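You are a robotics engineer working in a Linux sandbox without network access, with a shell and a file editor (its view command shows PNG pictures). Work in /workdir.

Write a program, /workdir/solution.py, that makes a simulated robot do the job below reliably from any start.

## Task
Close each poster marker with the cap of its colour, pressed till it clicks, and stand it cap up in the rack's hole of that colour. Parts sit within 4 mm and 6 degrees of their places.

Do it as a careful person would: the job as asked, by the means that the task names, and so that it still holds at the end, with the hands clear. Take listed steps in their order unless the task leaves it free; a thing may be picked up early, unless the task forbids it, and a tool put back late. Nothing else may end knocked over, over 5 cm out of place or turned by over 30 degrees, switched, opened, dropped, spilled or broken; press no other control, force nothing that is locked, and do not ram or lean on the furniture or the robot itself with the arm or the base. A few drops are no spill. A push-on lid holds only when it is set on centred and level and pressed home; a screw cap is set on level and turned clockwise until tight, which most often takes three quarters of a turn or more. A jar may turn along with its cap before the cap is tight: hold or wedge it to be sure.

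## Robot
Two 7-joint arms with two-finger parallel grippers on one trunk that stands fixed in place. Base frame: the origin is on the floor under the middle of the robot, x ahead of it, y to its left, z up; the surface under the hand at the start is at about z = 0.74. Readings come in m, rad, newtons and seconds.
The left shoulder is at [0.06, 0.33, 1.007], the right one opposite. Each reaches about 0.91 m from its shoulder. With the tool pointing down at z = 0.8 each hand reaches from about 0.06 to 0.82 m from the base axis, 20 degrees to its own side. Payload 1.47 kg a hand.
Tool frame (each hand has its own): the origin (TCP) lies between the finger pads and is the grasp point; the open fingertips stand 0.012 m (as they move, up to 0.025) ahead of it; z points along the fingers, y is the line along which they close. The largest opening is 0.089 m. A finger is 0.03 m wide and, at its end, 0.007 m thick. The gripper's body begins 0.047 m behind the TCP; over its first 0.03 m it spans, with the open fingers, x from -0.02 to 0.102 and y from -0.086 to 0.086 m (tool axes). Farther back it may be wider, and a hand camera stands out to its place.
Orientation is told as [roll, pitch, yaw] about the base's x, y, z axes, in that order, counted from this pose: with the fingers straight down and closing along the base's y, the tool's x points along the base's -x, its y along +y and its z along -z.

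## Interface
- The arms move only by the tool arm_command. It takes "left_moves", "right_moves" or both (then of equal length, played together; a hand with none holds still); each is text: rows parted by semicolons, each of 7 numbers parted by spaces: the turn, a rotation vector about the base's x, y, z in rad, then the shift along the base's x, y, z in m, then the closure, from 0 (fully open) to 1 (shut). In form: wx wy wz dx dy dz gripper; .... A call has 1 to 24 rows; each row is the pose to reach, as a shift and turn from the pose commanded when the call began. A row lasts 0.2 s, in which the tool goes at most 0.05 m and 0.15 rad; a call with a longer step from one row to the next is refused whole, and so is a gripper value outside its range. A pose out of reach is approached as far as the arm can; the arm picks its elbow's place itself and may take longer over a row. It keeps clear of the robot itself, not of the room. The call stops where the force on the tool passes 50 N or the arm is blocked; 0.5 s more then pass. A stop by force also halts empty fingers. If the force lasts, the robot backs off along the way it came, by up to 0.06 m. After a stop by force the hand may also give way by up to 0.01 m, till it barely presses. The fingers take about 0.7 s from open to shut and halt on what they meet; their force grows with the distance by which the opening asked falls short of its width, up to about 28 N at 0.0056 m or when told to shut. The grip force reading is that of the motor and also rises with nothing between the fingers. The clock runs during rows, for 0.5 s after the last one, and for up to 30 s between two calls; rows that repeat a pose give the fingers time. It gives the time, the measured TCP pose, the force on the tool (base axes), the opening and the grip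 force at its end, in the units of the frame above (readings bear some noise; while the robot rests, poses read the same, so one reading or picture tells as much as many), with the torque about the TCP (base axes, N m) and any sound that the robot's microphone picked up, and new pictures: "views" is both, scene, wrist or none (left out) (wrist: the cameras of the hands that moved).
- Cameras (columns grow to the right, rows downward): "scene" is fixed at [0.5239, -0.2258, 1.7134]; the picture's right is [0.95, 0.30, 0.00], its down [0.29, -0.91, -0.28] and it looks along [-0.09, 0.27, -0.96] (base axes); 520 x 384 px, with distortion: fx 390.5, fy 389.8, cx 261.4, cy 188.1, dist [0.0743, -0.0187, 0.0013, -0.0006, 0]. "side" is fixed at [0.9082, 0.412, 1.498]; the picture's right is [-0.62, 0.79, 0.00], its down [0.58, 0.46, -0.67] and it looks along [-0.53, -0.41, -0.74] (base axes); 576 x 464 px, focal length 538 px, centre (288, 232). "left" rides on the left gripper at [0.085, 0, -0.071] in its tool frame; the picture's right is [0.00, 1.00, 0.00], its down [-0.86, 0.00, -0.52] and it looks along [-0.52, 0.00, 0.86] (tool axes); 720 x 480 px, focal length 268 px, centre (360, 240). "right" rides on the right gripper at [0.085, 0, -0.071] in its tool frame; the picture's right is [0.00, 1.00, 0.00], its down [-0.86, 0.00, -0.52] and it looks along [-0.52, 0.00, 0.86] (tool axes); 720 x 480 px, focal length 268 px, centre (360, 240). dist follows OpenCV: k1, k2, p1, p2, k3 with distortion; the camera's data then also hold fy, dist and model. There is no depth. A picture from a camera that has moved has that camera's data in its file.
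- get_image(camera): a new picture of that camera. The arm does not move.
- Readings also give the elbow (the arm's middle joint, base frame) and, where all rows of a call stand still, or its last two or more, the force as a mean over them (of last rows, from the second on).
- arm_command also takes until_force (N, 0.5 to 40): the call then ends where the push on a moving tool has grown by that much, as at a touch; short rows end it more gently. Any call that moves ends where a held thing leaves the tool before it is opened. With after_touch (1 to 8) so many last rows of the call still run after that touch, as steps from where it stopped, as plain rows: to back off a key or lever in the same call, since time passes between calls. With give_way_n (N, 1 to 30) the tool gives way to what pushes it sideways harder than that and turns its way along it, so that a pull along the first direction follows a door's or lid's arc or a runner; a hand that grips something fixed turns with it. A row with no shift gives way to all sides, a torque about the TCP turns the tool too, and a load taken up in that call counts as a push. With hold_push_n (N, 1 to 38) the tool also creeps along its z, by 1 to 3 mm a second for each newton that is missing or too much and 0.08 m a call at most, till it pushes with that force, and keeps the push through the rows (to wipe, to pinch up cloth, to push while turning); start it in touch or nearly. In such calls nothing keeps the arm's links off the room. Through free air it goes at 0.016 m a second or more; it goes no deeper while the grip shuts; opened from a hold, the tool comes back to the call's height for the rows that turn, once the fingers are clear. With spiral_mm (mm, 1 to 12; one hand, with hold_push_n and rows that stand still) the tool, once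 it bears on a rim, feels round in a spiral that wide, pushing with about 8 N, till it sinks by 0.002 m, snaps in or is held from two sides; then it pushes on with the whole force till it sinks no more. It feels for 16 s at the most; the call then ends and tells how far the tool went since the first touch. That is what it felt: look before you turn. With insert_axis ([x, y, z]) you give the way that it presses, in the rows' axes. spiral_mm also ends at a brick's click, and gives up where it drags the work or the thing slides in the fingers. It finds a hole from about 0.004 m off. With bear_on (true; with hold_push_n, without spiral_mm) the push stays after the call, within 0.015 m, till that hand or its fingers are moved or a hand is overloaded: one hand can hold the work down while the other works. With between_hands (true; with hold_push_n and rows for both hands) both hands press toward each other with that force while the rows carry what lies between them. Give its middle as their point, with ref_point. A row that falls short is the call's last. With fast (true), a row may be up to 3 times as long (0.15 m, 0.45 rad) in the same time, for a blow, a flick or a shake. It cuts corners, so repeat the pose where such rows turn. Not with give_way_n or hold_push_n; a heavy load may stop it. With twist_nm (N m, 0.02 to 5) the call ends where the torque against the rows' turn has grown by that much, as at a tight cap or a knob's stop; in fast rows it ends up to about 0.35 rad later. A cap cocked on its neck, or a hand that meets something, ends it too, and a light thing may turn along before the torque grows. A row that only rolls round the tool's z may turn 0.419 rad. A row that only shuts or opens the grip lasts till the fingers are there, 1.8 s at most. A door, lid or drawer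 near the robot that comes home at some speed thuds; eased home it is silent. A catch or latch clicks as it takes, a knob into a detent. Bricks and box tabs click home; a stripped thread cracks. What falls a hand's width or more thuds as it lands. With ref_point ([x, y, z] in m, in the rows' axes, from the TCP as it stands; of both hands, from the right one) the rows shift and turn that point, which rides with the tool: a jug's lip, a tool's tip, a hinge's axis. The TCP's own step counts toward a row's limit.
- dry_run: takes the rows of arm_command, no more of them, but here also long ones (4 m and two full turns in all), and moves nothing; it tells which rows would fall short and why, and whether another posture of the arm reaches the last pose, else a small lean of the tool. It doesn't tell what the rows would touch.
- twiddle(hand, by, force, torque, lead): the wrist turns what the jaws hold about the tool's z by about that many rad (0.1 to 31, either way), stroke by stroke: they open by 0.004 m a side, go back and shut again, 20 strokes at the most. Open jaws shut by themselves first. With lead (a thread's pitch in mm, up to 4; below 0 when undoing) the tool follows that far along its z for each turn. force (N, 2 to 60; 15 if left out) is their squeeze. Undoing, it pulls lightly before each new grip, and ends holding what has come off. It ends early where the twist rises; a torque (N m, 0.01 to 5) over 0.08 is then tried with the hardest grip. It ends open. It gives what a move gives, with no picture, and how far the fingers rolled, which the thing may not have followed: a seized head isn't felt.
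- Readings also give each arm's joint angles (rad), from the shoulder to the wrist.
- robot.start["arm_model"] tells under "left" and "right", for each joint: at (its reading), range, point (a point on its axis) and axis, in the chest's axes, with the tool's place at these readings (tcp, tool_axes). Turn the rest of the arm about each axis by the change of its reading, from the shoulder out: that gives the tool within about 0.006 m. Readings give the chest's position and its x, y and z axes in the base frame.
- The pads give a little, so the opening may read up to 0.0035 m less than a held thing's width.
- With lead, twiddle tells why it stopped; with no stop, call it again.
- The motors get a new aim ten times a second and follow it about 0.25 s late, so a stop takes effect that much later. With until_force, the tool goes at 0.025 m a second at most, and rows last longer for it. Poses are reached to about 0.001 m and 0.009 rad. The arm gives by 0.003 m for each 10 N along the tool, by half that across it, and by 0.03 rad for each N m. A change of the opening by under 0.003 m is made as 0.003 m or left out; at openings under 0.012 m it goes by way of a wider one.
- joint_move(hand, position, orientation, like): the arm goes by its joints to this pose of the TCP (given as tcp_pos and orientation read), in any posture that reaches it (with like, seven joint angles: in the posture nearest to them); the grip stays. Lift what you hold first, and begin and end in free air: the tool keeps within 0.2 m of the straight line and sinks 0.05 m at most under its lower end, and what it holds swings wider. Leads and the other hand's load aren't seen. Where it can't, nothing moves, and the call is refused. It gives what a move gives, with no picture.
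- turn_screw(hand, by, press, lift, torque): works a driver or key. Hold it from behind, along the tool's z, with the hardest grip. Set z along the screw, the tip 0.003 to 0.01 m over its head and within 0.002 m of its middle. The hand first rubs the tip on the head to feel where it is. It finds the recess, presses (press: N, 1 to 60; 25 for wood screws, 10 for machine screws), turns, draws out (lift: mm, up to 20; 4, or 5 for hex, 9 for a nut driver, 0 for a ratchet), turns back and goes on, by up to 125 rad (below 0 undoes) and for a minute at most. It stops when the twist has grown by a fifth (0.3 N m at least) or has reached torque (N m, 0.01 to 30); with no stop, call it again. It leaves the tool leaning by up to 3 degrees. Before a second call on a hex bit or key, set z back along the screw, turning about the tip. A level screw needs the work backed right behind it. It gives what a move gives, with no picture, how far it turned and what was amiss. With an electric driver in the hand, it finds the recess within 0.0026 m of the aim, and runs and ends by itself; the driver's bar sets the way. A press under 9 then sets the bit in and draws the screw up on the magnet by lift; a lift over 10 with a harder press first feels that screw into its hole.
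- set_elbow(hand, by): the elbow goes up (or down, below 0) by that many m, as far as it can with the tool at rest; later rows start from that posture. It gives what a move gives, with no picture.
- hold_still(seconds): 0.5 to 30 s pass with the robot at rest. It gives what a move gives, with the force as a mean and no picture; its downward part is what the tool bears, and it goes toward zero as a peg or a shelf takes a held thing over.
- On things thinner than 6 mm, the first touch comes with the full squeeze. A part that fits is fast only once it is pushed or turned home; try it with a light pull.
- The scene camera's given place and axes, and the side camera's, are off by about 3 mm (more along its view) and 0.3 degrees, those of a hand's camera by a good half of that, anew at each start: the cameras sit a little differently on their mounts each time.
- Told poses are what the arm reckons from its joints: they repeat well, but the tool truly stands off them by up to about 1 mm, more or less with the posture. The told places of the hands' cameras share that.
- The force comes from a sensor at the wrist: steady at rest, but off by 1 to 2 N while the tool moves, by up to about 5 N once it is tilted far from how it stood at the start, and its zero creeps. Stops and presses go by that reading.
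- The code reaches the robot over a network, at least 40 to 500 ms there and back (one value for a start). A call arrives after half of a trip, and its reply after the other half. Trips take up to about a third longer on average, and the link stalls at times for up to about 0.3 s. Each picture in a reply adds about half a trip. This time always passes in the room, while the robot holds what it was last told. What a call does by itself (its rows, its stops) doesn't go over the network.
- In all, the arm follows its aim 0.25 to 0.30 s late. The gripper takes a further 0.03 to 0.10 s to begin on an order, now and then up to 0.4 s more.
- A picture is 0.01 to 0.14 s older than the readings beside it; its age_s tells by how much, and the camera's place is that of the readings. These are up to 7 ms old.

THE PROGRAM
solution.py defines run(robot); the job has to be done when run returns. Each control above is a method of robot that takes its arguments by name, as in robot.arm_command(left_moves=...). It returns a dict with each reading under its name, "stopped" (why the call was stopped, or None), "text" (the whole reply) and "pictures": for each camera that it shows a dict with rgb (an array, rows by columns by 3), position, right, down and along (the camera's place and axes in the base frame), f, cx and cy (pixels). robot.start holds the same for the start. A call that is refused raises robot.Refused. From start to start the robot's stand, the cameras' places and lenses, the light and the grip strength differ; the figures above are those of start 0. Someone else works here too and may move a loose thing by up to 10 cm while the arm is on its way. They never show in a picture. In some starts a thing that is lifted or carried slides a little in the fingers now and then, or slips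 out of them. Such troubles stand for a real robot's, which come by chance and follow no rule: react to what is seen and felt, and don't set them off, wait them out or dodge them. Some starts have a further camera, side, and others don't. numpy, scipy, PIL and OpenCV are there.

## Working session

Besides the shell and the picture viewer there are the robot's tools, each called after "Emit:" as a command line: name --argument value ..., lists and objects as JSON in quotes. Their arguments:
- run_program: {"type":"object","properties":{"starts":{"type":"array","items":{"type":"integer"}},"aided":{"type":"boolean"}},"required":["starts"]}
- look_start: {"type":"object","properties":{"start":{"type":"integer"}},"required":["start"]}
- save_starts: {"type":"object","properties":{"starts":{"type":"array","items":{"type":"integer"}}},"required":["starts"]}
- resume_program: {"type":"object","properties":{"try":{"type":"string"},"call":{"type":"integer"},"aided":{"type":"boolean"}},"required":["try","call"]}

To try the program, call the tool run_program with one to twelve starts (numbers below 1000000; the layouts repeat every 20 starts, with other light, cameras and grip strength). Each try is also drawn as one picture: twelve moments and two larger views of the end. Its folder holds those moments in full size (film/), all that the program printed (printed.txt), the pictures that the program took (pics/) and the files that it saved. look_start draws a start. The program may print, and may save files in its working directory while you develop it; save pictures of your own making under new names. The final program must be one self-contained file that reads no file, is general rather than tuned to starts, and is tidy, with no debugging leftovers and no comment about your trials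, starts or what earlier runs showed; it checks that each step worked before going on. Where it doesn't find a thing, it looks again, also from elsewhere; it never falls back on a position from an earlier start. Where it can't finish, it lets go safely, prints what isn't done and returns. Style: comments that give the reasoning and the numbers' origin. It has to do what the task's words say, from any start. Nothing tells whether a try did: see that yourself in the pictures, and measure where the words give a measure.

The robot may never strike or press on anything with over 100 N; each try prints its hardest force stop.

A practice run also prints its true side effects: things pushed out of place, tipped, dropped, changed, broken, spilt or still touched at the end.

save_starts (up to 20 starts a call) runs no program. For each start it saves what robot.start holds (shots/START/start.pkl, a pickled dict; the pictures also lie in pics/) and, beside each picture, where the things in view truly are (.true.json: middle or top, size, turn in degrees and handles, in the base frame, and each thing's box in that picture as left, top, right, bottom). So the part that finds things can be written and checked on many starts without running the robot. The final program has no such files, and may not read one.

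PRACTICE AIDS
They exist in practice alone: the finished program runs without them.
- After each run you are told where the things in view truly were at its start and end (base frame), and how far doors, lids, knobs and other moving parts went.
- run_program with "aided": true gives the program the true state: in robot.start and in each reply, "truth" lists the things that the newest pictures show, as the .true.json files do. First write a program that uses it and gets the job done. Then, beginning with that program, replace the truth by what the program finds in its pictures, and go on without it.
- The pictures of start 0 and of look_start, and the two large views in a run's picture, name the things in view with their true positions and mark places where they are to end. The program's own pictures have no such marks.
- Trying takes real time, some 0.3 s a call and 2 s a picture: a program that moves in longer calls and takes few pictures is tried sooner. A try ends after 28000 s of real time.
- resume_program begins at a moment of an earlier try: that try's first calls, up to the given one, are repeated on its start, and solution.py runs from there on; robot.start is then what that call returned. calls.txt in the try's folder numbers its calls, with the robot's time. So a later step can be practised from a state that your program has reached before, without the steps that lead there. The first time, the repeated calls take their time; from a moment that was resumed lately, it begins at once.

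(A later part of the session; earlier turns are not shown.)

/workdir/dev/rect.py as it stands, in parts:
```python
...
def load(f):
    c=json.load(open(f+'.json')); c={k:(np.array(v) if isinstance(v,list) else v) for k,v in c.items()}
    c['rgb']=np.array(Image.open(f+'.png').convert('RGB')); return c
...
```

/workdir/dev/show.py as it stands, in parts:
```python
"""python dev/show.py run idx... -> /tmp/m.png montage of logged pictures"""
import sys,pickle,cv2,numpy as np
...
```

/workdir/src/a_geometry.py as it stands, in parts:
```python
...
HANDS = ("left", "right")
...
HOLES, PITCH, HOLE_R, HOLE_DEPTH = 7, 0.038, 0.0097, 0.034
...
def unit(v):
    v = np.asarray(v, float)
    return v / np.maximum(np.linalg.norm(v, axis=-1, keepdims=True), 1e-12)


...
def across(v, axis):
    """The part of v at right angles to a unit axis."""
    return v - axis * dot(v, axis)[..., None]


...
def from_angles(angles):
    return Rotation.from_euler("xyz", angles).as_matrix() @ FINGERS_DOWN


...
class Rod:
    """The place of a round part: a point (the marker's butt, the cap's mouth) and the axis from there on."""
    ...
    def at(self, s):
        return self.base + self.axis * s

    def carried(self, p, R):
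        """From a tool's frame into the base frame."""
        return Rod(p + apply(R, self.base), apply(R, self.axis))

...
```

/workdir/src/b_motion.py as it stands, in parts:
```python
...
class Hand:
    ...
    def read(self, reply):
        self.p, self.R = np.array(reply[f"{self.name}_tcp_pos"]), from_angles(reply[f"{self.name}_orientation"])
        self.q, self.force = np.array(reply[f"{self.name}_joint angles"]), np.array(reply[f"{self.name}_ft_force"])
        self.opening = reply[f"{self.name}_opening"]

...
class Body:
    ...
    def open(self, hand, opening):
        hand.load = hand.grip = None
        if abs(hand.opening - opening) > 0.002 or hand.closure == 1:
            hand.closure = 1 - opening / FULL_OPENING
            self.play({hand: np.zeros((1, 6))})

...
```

View /tmp/m1.png

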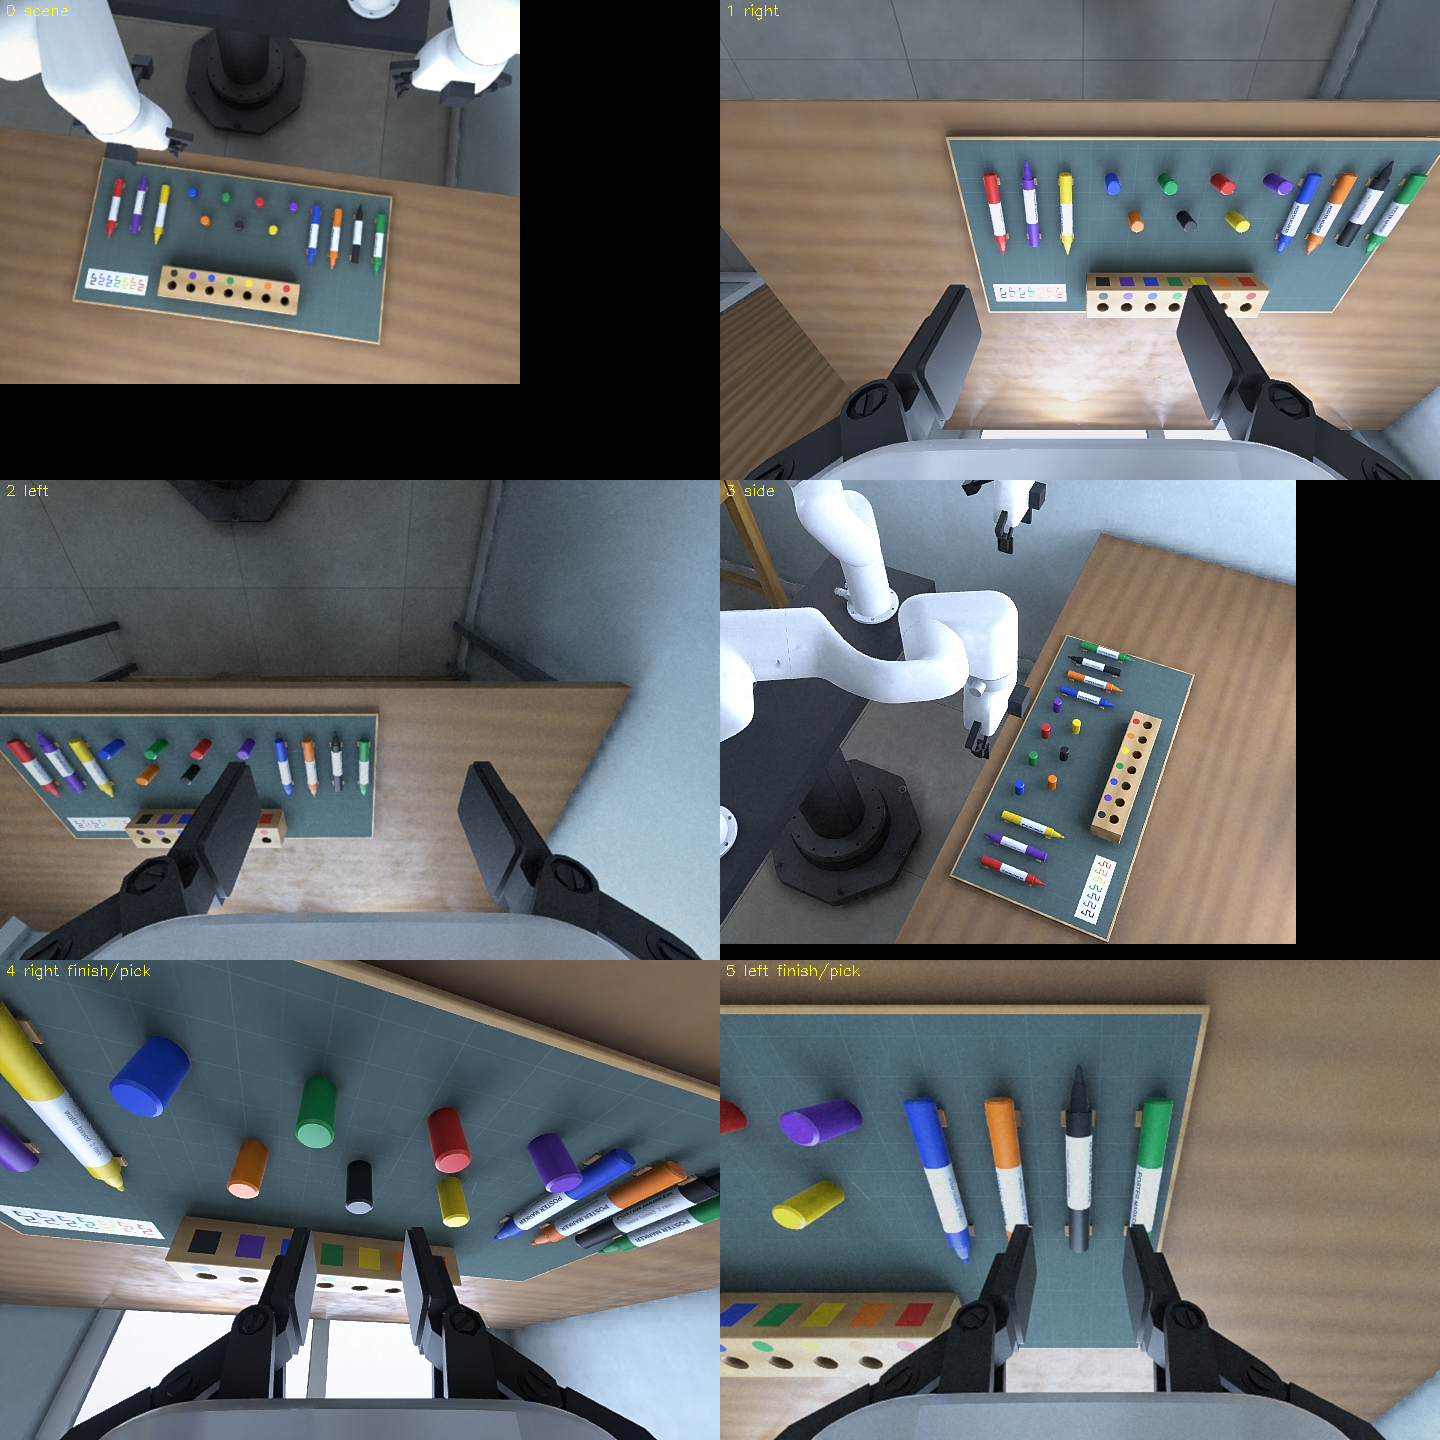

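View /tmp/m2.png

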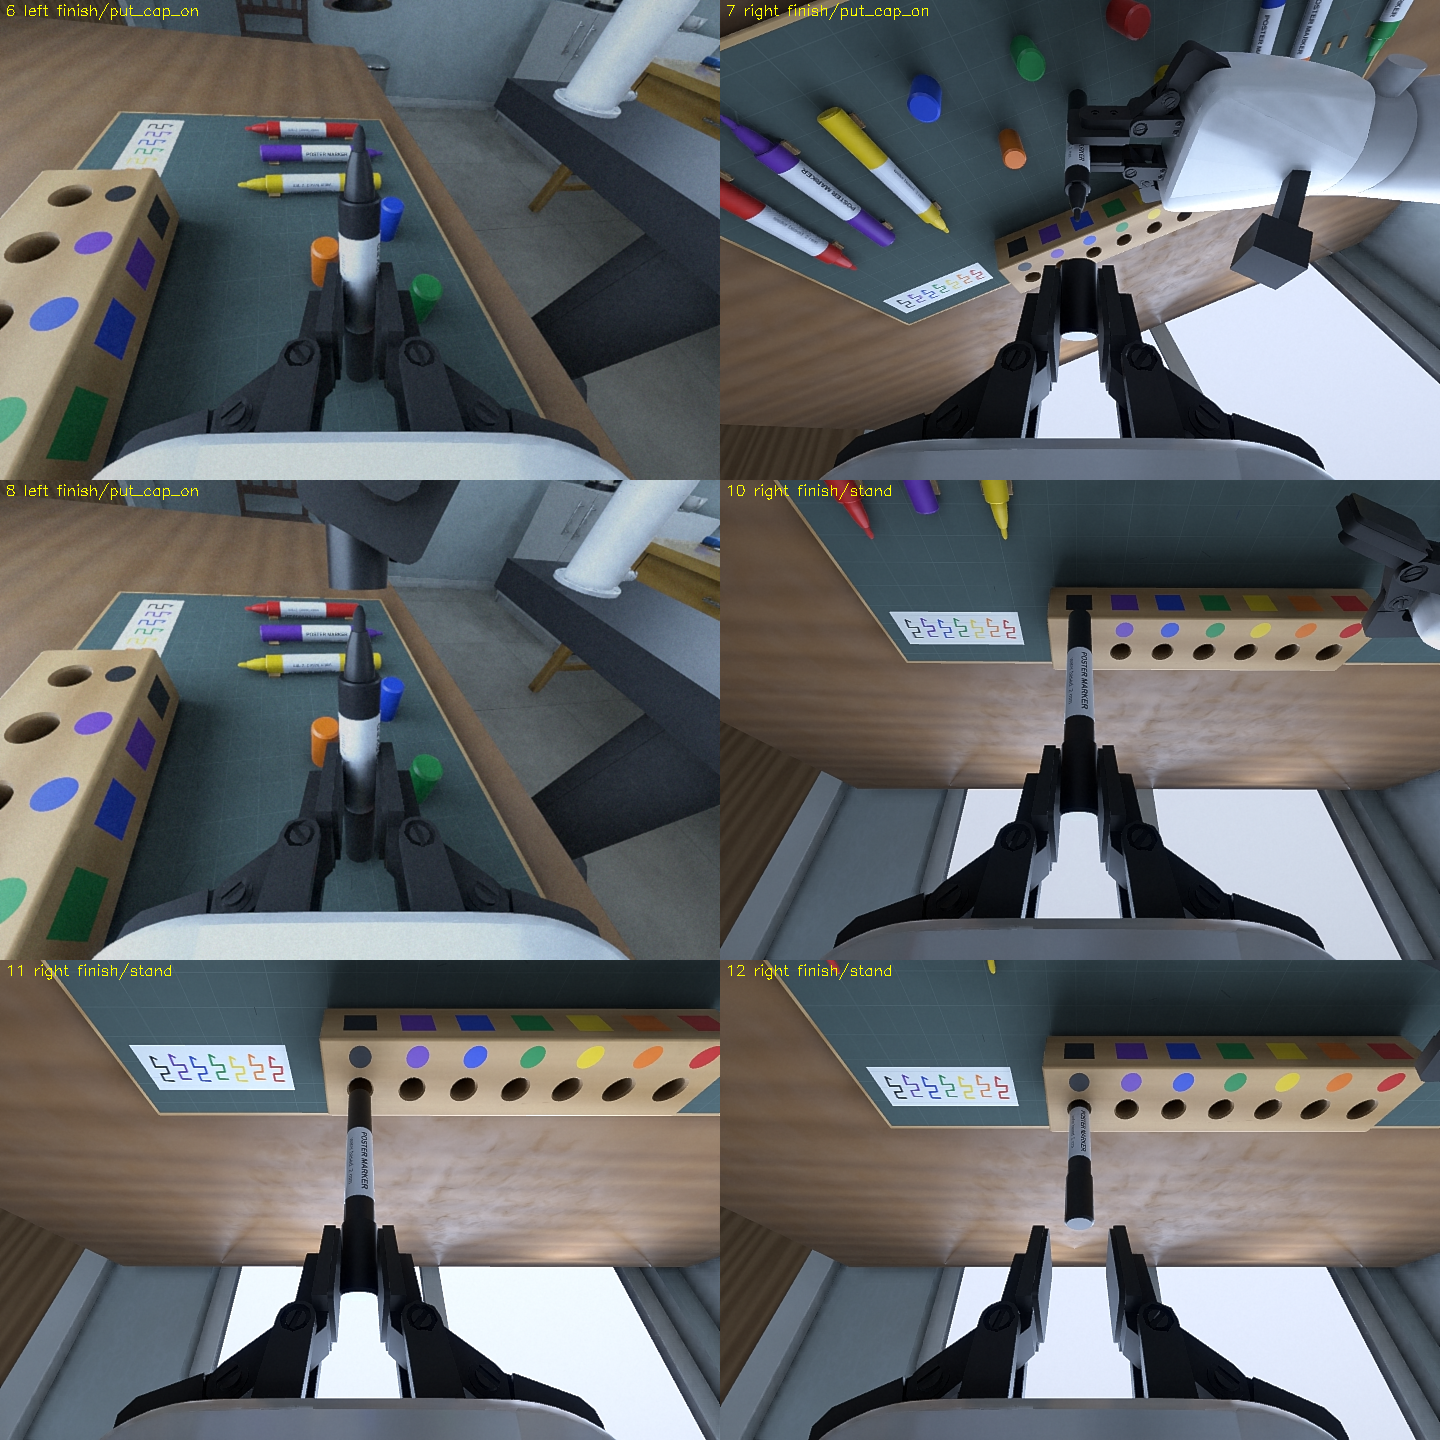

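```bash
cd /workdir && cat > dev/stat2.py <<'E'
import pickle,glob,cv2,numpy as np
exec(open('/workdir/src/a_geometry.py').read())
np.set_printoptions(precision=2,suppress=True,linewidth=200)
def proj(c,P):
    d=P-c['position']; z=d@c['along']
    return np.stack([c['cx']+c['f']*(d@c['right'])/z, c['cy']+c['f']*(d@c['down'])/z],-1)-0.5,z
def samp(im,c,P):
    uv,z=proj(c,P); ok=(z>0.02)&(uv[:,0]>2)&(uv[:,0]<717)&(uv[:,1]>2)&(uv[:,1]<255)
    q=uv[ok].round().astype(int); return im[q[:,1],q[:,0]]
rng=np.random.default_rng(0)
for run in sorted(glob.glob('runs/01[02]*/log.pkl')):
    L=pickle.load(open(run,'rb'))['log']
    for cam in ('left','right'):
        S={k:[] for k in ('black','board','wood','hole','label')}
        for e in L:
            if e['camera']!=cam or 'parts' not in e: continue
            im=cv2.GaussianBlur(cv2.imdecode(e['png'],1).astype(np.float32),(0,0),1.0); c=e['pic']; c={k:np.array(v) for k,v in c.items()}
            rods={k:Rod(*v[0]) for k,v in e['parts'].items() if v[0] is not None}
            for h,(col,kind,g) in e['held'].items():
                r=e['reading']; rods[col,kind]=Rod(*g).carried(np.array(r[h+'_tcp_pos']),from_angles(r[h+'_orientation']))
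            for (col,kind),rod in rods.items():
                if np.linalg.norm(rod.base-c['position'])>0.22: continue
                u=unit(across(c['position']-rod.base,rod.axis)); v=np.cross(rod.axis,u); a=rng.uniform(-.7,.7,(30,1)); n=(u*np.cos(a)+v*np.sin(a))*0.008
                if col=='black': S['black'].append(samp(im,c,rod.at(rng.uniform(.006,.028,(30,1)))+n))
                if kind!='cap': S['label'].append(samp(im,c,rod.at(rng.uniform(.05,.085,(30,1)))+n))
            o,A=e['rack']
            if 'stand' in e['tag'] or 'pick' in e['tag']:
                S['board'].append(samp(im,c,o+np.c_[rng.uniform(-.1,-.05,60),rng.uniform(-.13,.13,60),np.full(60,-.046)]))
                k=np.arange(-3,4)[:,None]
                S['wood'].append(samp(im,c,o+(k[:-1]+.5)*PITCH*A[:,1]-0.012*A[:,0])); S['hole'].append(samp(im,c,o+k*PITCH*A[:,1]))
        print(run[5:15],cam)
        for k,v in S.items():
            x=np.vstack(v); t=np.log(x+8); hsv=cv2.cvtColor((x/255)[:,None].astype(np.float32),cv2.COLOR_RGB2HSV)[:,0]
            P=lambda a:np.percentile(a,[10,50,90])
            print('   %-6s'%k,'V',P(hsv[:,2]),'S',P(hsv[:,1]),'H',P(hsv[:,0]).round(),'G-R',P(t[:,1]-t[:,0]),'B-G',P(t[:,2]-t[:,1]),'g',P(t[:,1]-(t[:,0]+t[:,2])/2))
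E
python3 dev/stat2.py | grep -v hole
```

```text
010_start0 left
   black  V [0.08 0.12 0.2 ] S [0.19 0.25 0.35] H [ 29. 209. 217.] G-R [-0.09  0.11  0.17] B-G [-0.1   0.12  0.14] g [-0.02  0.    0.03]
   board  V [0.17 0.23 0.29] S [0.23 0.26 0.28] H [184. 189. 192.] G-R [0.2  0.22 0.24] B-G [0.01 0.03 0.05] g [0.08 0.1  0.11]
   wood   V [0.48 0.53 0.63] S [0.35 0.37 0.39] H [34. 36. 37.] G-R [-0.17 -0.15 -0.14] B-G [-0.31 -0.28 -0.26] g [0.05 0.06 0.07]
   label  V [0.53 0.87 0.94] S [0.15 0.18 0.2 ] H [210. 212. 214.] G-R [0.08 0.09 0.1 ] B-G [0.08 0.09 0.11] g [-0.01 -0.    0.  ]
010_start0 right
   black  V [0.09 0.11 0.25] S [0.21 0.36 0.43] H [200. 205. 209.] G-R [0.11 0.18 0.25] B-G [0.07 0.11 0.14] g [0.01 0.03 0.07]
   board  V [0.2  0.25 0.3 ] S [0.25 0.29 0.31] H [182. 187. 190.] G-R [0.24 0.26 0.28] B-G [0.01 0.03 0.04] g [0.11 0.12 0.13]
   wood   V [0.54 0.61 0.67] S [0.3  0.34 0.38] H [39. 41. 43.] G-R [-0.13 -0.11 -0.09] B-G [-0.32 -0.28 -0.25] g [0.07 0.09 0.1 ]
   label  V [0.57 0.73 1.  ] S [0.14 0.19 0.22] H [191. 206. 208.] G-R [0.11 0.12 0.13] B-G [0.03 0.08 0.1 ] g [0.01 0.02 0.05]
010_start1 left
   black  V [0.06 0.19 0.26] S [0.19 0.25 0.44] H [202. 218. 226.] G-R [0.05 0.09 0.23] B-G [0.1  0.15 0.18] g [-0.05 -0.02  0.06]
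   board  V [0.14 0.22 0.31] S [0.18 0.23 0.26] H [187. 194. 201.] G-R [0.13 0.18 0.2 ] B-G [0.02 0.05 0.08] g [0.04 0.06 0.08]
   wood   V [0.51 0.55 0.59] S [0.32 0.38 0.42] H [27. 31. 33.] G-R [-0.21 -0.19 -0.17] B-G [-0.31 -0.26 -0.18] g [0.   0.04 0.06]
   label  V [0.41 0.69 0.95] S [0.03 0.15 0.19] H [ 20. 220. 225.] G-R [-0.02  0.05  0.07] B-G [-0.01  0.11  0.13] g [-0.04 -0.02 -0.  ]
010_start1 right
   black  V [0.06 0.09 0.16] S [0.19 0.47 0.55] H [190. 207. 213.] G-R [0.04 0.24 0.31] B-G [0.01 0.17 0.2 ] g [-0.    0.03  0.08]
   board  V [0.19 0.25 0.35] S [0.3  0.32 0.34] H [194. 197. 199.] G-R [0.23 0.25 0.27] B-G [0.07 0.08 0.1 ] g [0.07 0.08 0.1 ]
   wood   V [0.52 0.63 0.69] S [0.24 0.31 0.35] H [35. 37. 38.] G-R [-0.14 -0.12 -0.1 ] B-G [-0.28 -0.23 -0.16] g [0.03 0.05 0.07]
   label  V [0.6  0.73 0.99] S [0.05 0.23 0.26] H [198. 214. 216.] G-R [0.03 0.11 0.13] B-G [0.02 0.14 0.15] g [-0.02 -0.01  0.01]
012_start2 left
   black  V [0.13 0.26 0.29] S [0.26 0.28 0.32] H [211. 213. 216.] G-R [0.12 0.14 0.15] B-G [0.14 0.15 0.17] g [-0.02 -0.01  0.  ]
   board  V [0.17 0.25 0.33] S [0.31 0.33 0.35] H [191. 196. 199.] G-R [0.24 0.27 0.29] B-G [0.05 0.08 0.1 ] g [0.08 0.09 0.11]
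   wood   V [0.48 0.55 0.69] S [0.2  0.24 0.32] H [36. 38. 40.] G-R [-0.12 -0.09 -0.07] B-G [-0.23 -0.17 -0.13] g [0.03 0.04 0.06]
   label  V [0.45 0.59 0.88] S [0.04 0.22 0.25] H [194. 210. 214.] G-R [0.03 0.11 0.14] B-G [0.01 0.12 0.14] g [-0.01  0.    0.02]
012_start2 right
   black  V [0.08 0.09 0.13] S [0.14 0.36 0.45] H [ 21. 207. 211.] G-R [-0.1   0.16  0.23] B-G [-0.08  0.13  0.17] g [-0.02  0.01  0.04]
   board  V [0.16 0.27 0.39] S [0.29 0.31 0.33] H [195. 198. 200.] G-R [0.21 0.24 0.25] B-G [0.06 0.09 0.1 ] g [0.07 0.08 0.08]
   wood   V [0.53 0.65 0.72] S [0.14 0.2  0.25] H [29. 32. 35.] G-R [-0.11 -0.09 -0.07] B-G [-0.16 -0.12 -0.07] g [0.   0.01 0.03]
   label  V [0.34 0.52 0.99] S [0.1  0.23 0.27] H [207. 217. 220.] G-R [0.05 0.09 0.12] B-G [0.04 0.14 0.16] g [-0.03 -0.02  0.01]
012_start3 left
   black  V [0.12 0.22 0.33] S [0.14 0.2  0.3 ] H [192. 213. 221.] G-R [0.03 0.09 0.14] B-G [0.04 0.1  0.12] g [-0.03 -0.    0.07]
   board  V [0.2  0.25 0.36] S [0.2  0.23 0.25] H [178. 184. 188.] G-R [0.19 0.22 0.23] B-G [-0.01  0.01  0.03] g [0.09 0.1  0.11]
   wood   V [0.69 0.81 0.88] S [0.26 0.32 0.38] H [33. 35. 37.] G-R [-0.16 -0.13 -0.11] B-G [-0.3  -0.23 -0.17] g [0.03 0.05 0.07]
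   label  V [0.39 0.6  1.  ] S [0.02 0.15 0.19] H [177. 211. 216.] G-R [0.   0.07 0.1 ] B-G [-0.    0.08  0.1 ] g [-0.01  0.    0.02]
012_start3 right
   black  V [0.09 0.14 0.41] S [0.24 0.3  0.43] H [192. 206. 218.] G-R [0.08 0.17 0.28] B-G [0.06 0.11 0.14] g [-0.02  0.03  0.11]
   board  V [0.17 0.24 0.37] S [0.29 0.31 0.34] H [185. 189. 192.] G-R [0.26 0.28 0.3 ] B-G [0.02 0.04 0.06] g [0.11 0.12 0.13]
   wood   V [0.58 0.64 0.72] S [0.17 0.24 0.29] H [41. 43. 44.] G-R [-0.08 -0.07 -0.04] B-G [-0.24 -0.19 -0.13] g [0.04 0.06 0.08]
   label  V [0.45 0.64 1.  ] S [0.09 0.21 0.25] H [191. 207. 211.] G-R [0.07 0.12 0.15] B-G [0.02 0.1  0.12] g [0.01 0.02 0.03]
012_start4 left
   black  V [0.09 0.2  0.27] S [0.17 0.23 0.35] H [200. 209. 216.] G-R [0.08 0.12 0.2 ] B-G [0.07 0.1  0.12] g [-0.01  0.01  0.06]
   board  V [0.2  0.26 0.33] S [0.21 0.24 0.25] H [181. 186. 189.] G-R [0.19 0.22 0.23] B-G [0.   0.02 0.03] g [0.09 0.1  0.1 ]
   wood   V [0.6  0.69 0.78] S [0.33 0.37 0.41] H [33. 35. 36.] G-R [-0.17 -0.16 -0.14] B-G [-0.33 -0.27 -0.23] g [0.04 0.06 0.08]
   label  V [0.58 0.8  1.  ] S [0.06 0.15 0.18] H [191. 211. 214.] G-R [0.04 0.08 0.09] B-G [0.01 0.08 0.09] g [-0.01  0.    0.02]
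012_start4 right
   black  V [0.1  0.13 0.27] S [0.23 0.33 0.36] H [ 37. 193. 203.] G-R [-0.11  0.13  0.24] B-G [-0.21  0.06  0.11] g [0.03 0.05 0.08]
   board  V [0.23 0.31 0.42] S [0.23 0.26 0.27] H [180. 186. 188.] G-R [0.22 0.25 0.26] B-G [0.   0.02 0.03] g [0.1  0.11 0.12]
   wood   V [0.64 0.82 0.9 ] S [0.28 0.35 0.39] H [38. 39. 40.] G-R [-0.15 -0.13 -0.1 ] B-G [-0.32 -0.27 -0.21] g [0.06 0.07 0.09]
   label  V [0.43 0.63 1.  ] S [0.   0.18 0.22] H [180. 207. 211.] G-R [0.   0.1  0.13] B-G [0.   0.08 0.1 ] g [0.   0.01 0.02]
012_start5 left
   black  V [0.07 0.21 0.3 ] S [0.2  0.28 0.45] H [202. 210. 217.] G-R [0.08 0.14 0.25] B-G [0.1  0.12 0.14] g [-0.02  0.01  0.07]
   board  V [0.18 0.24 0.32] S [0.25 0.29 0.3 ] H [184. 188. 190.] G-R [0.23 0.26 0.27] B-G [0.01 0.03 0.05] g [0.1  0.11 0.12]
   wood   V [0.53 0.59 0.71] S [0.3  0.34 0.38] H [39. 40. 41.] G-R [-0.13 -0.11 -0.1 ] B-G [-0.31 -0.27 -0.24] g [0.07 0.08 0.09]
   label  V [0.42 0.62 0.95] S [0.06 0.18 0.21] H [185. 207. 211.] G-R [0.06 0.1  0.12] B-G [0.01 0.08 0.1 ] g [0.   0.01 0.03]
012_start5 right
   black  V [0.11 0.16 0.24] S [0.28 0.32 0.36] H [189. 199. 208.] G-R [0.17 0.22 0.26] B-G [0.04 0.09 0.13] g [0.02 0.07 0.11]
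   board  V [0.18 0.23 0.3 ] S [0.23 0.26 0.28] H [179. 186. 188.] G-R [0.22 0.24 0.25] B-G [-0.    0.02  0.03] g [0.1  0.11 0.12]
   wood   V [0.53 0.62 0.7 ] S [0.32 0.36 0.41] H [37. 39. 40.] G-R [-0.15 -0.13 -0.11] B-G [-0.34 -0.29 -0.25] g [0.07 0.08 0.09]
   label  V [0.5  0.68 0.95] S [0.02 0.16 0.19] H [109. 207. 210.] G-R [0.02 0.09 0.11] B-G [-0.02  0.07  0.09] g [0.   0.01 0.03]
```

```bash
cd /workdir && python3 - <<'E'
import pickle,glob,cv2,numpy as np
exec(open('/workdir/src/a_geometry.py').read())
def proj(c,P):
    d=P-c['position']; z=d@c['along']
    return np.stack([c['cx']+c['f']*(d@c['right'])/z, c['cy']+c['f']*(d@c['down'])/z],-1)-0.5,z
tiles=[]; tiles2=[]
for run in sorted(glob.glob('runs/01*/log.pkl')):
    L=pickle.load(open(run,'rb'))['log']
    for i,e in enumerate(L):
        if e['camera'] not in HANDS: continue
        c={k:np.array(v) for k,v in e['pic'].items()}
        held={v[0] for v in e.get('held',{}).values()}
        for n,t in e['truth'].items():
            if n.endswith('cap'):
                uv,z=proj(c,np.array(t['centre']))
                if not(z>0 and 40<uv[0]<680 and 30<uv[1]<400): continue
                lying=t['tilt']>30 and t['centre'][2]<0.775 and n.split()[0] not in held
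                h=e.get('held',{}).get(e['camera'])
                seen=h and h[1]=='marker' and n.split()[0]==h[0] and 'put_cap' in e['tag'] and uv[1]<60
                if lying or (seen and n.split()[0] in('black','blue')):
                    im=cv2.imdecode(e['png'],1); k=1.6*0.017*c['f']/z*1.2
                    tile=cv2.resize(cv2.getRectSubPix(im,(int(2*k),int(2*k)),tuple(map(float,uv))),(160,160),interpolation=cv2.INTER_CUBIC)
                    cv2.putText(tile,f'{run[5:8]}{run[14]} {i} z{z:.2f}',(2,12),0,0.4,(255,255,0),1); (tiles if lying else tiles2).append(tile)
print(len(tiles),len(tiles2))
T=tiles[:24]+tiles2[:8]
while len(T)%8: T.append(np.zeros_like(T[0]))
cv2.imwrite('/tmp/m.png',np.vstack([np.hstack(T[i:i+8]) for i in range(0,len(T),8)])[...,::-1])
E
```

```text
52 13
```

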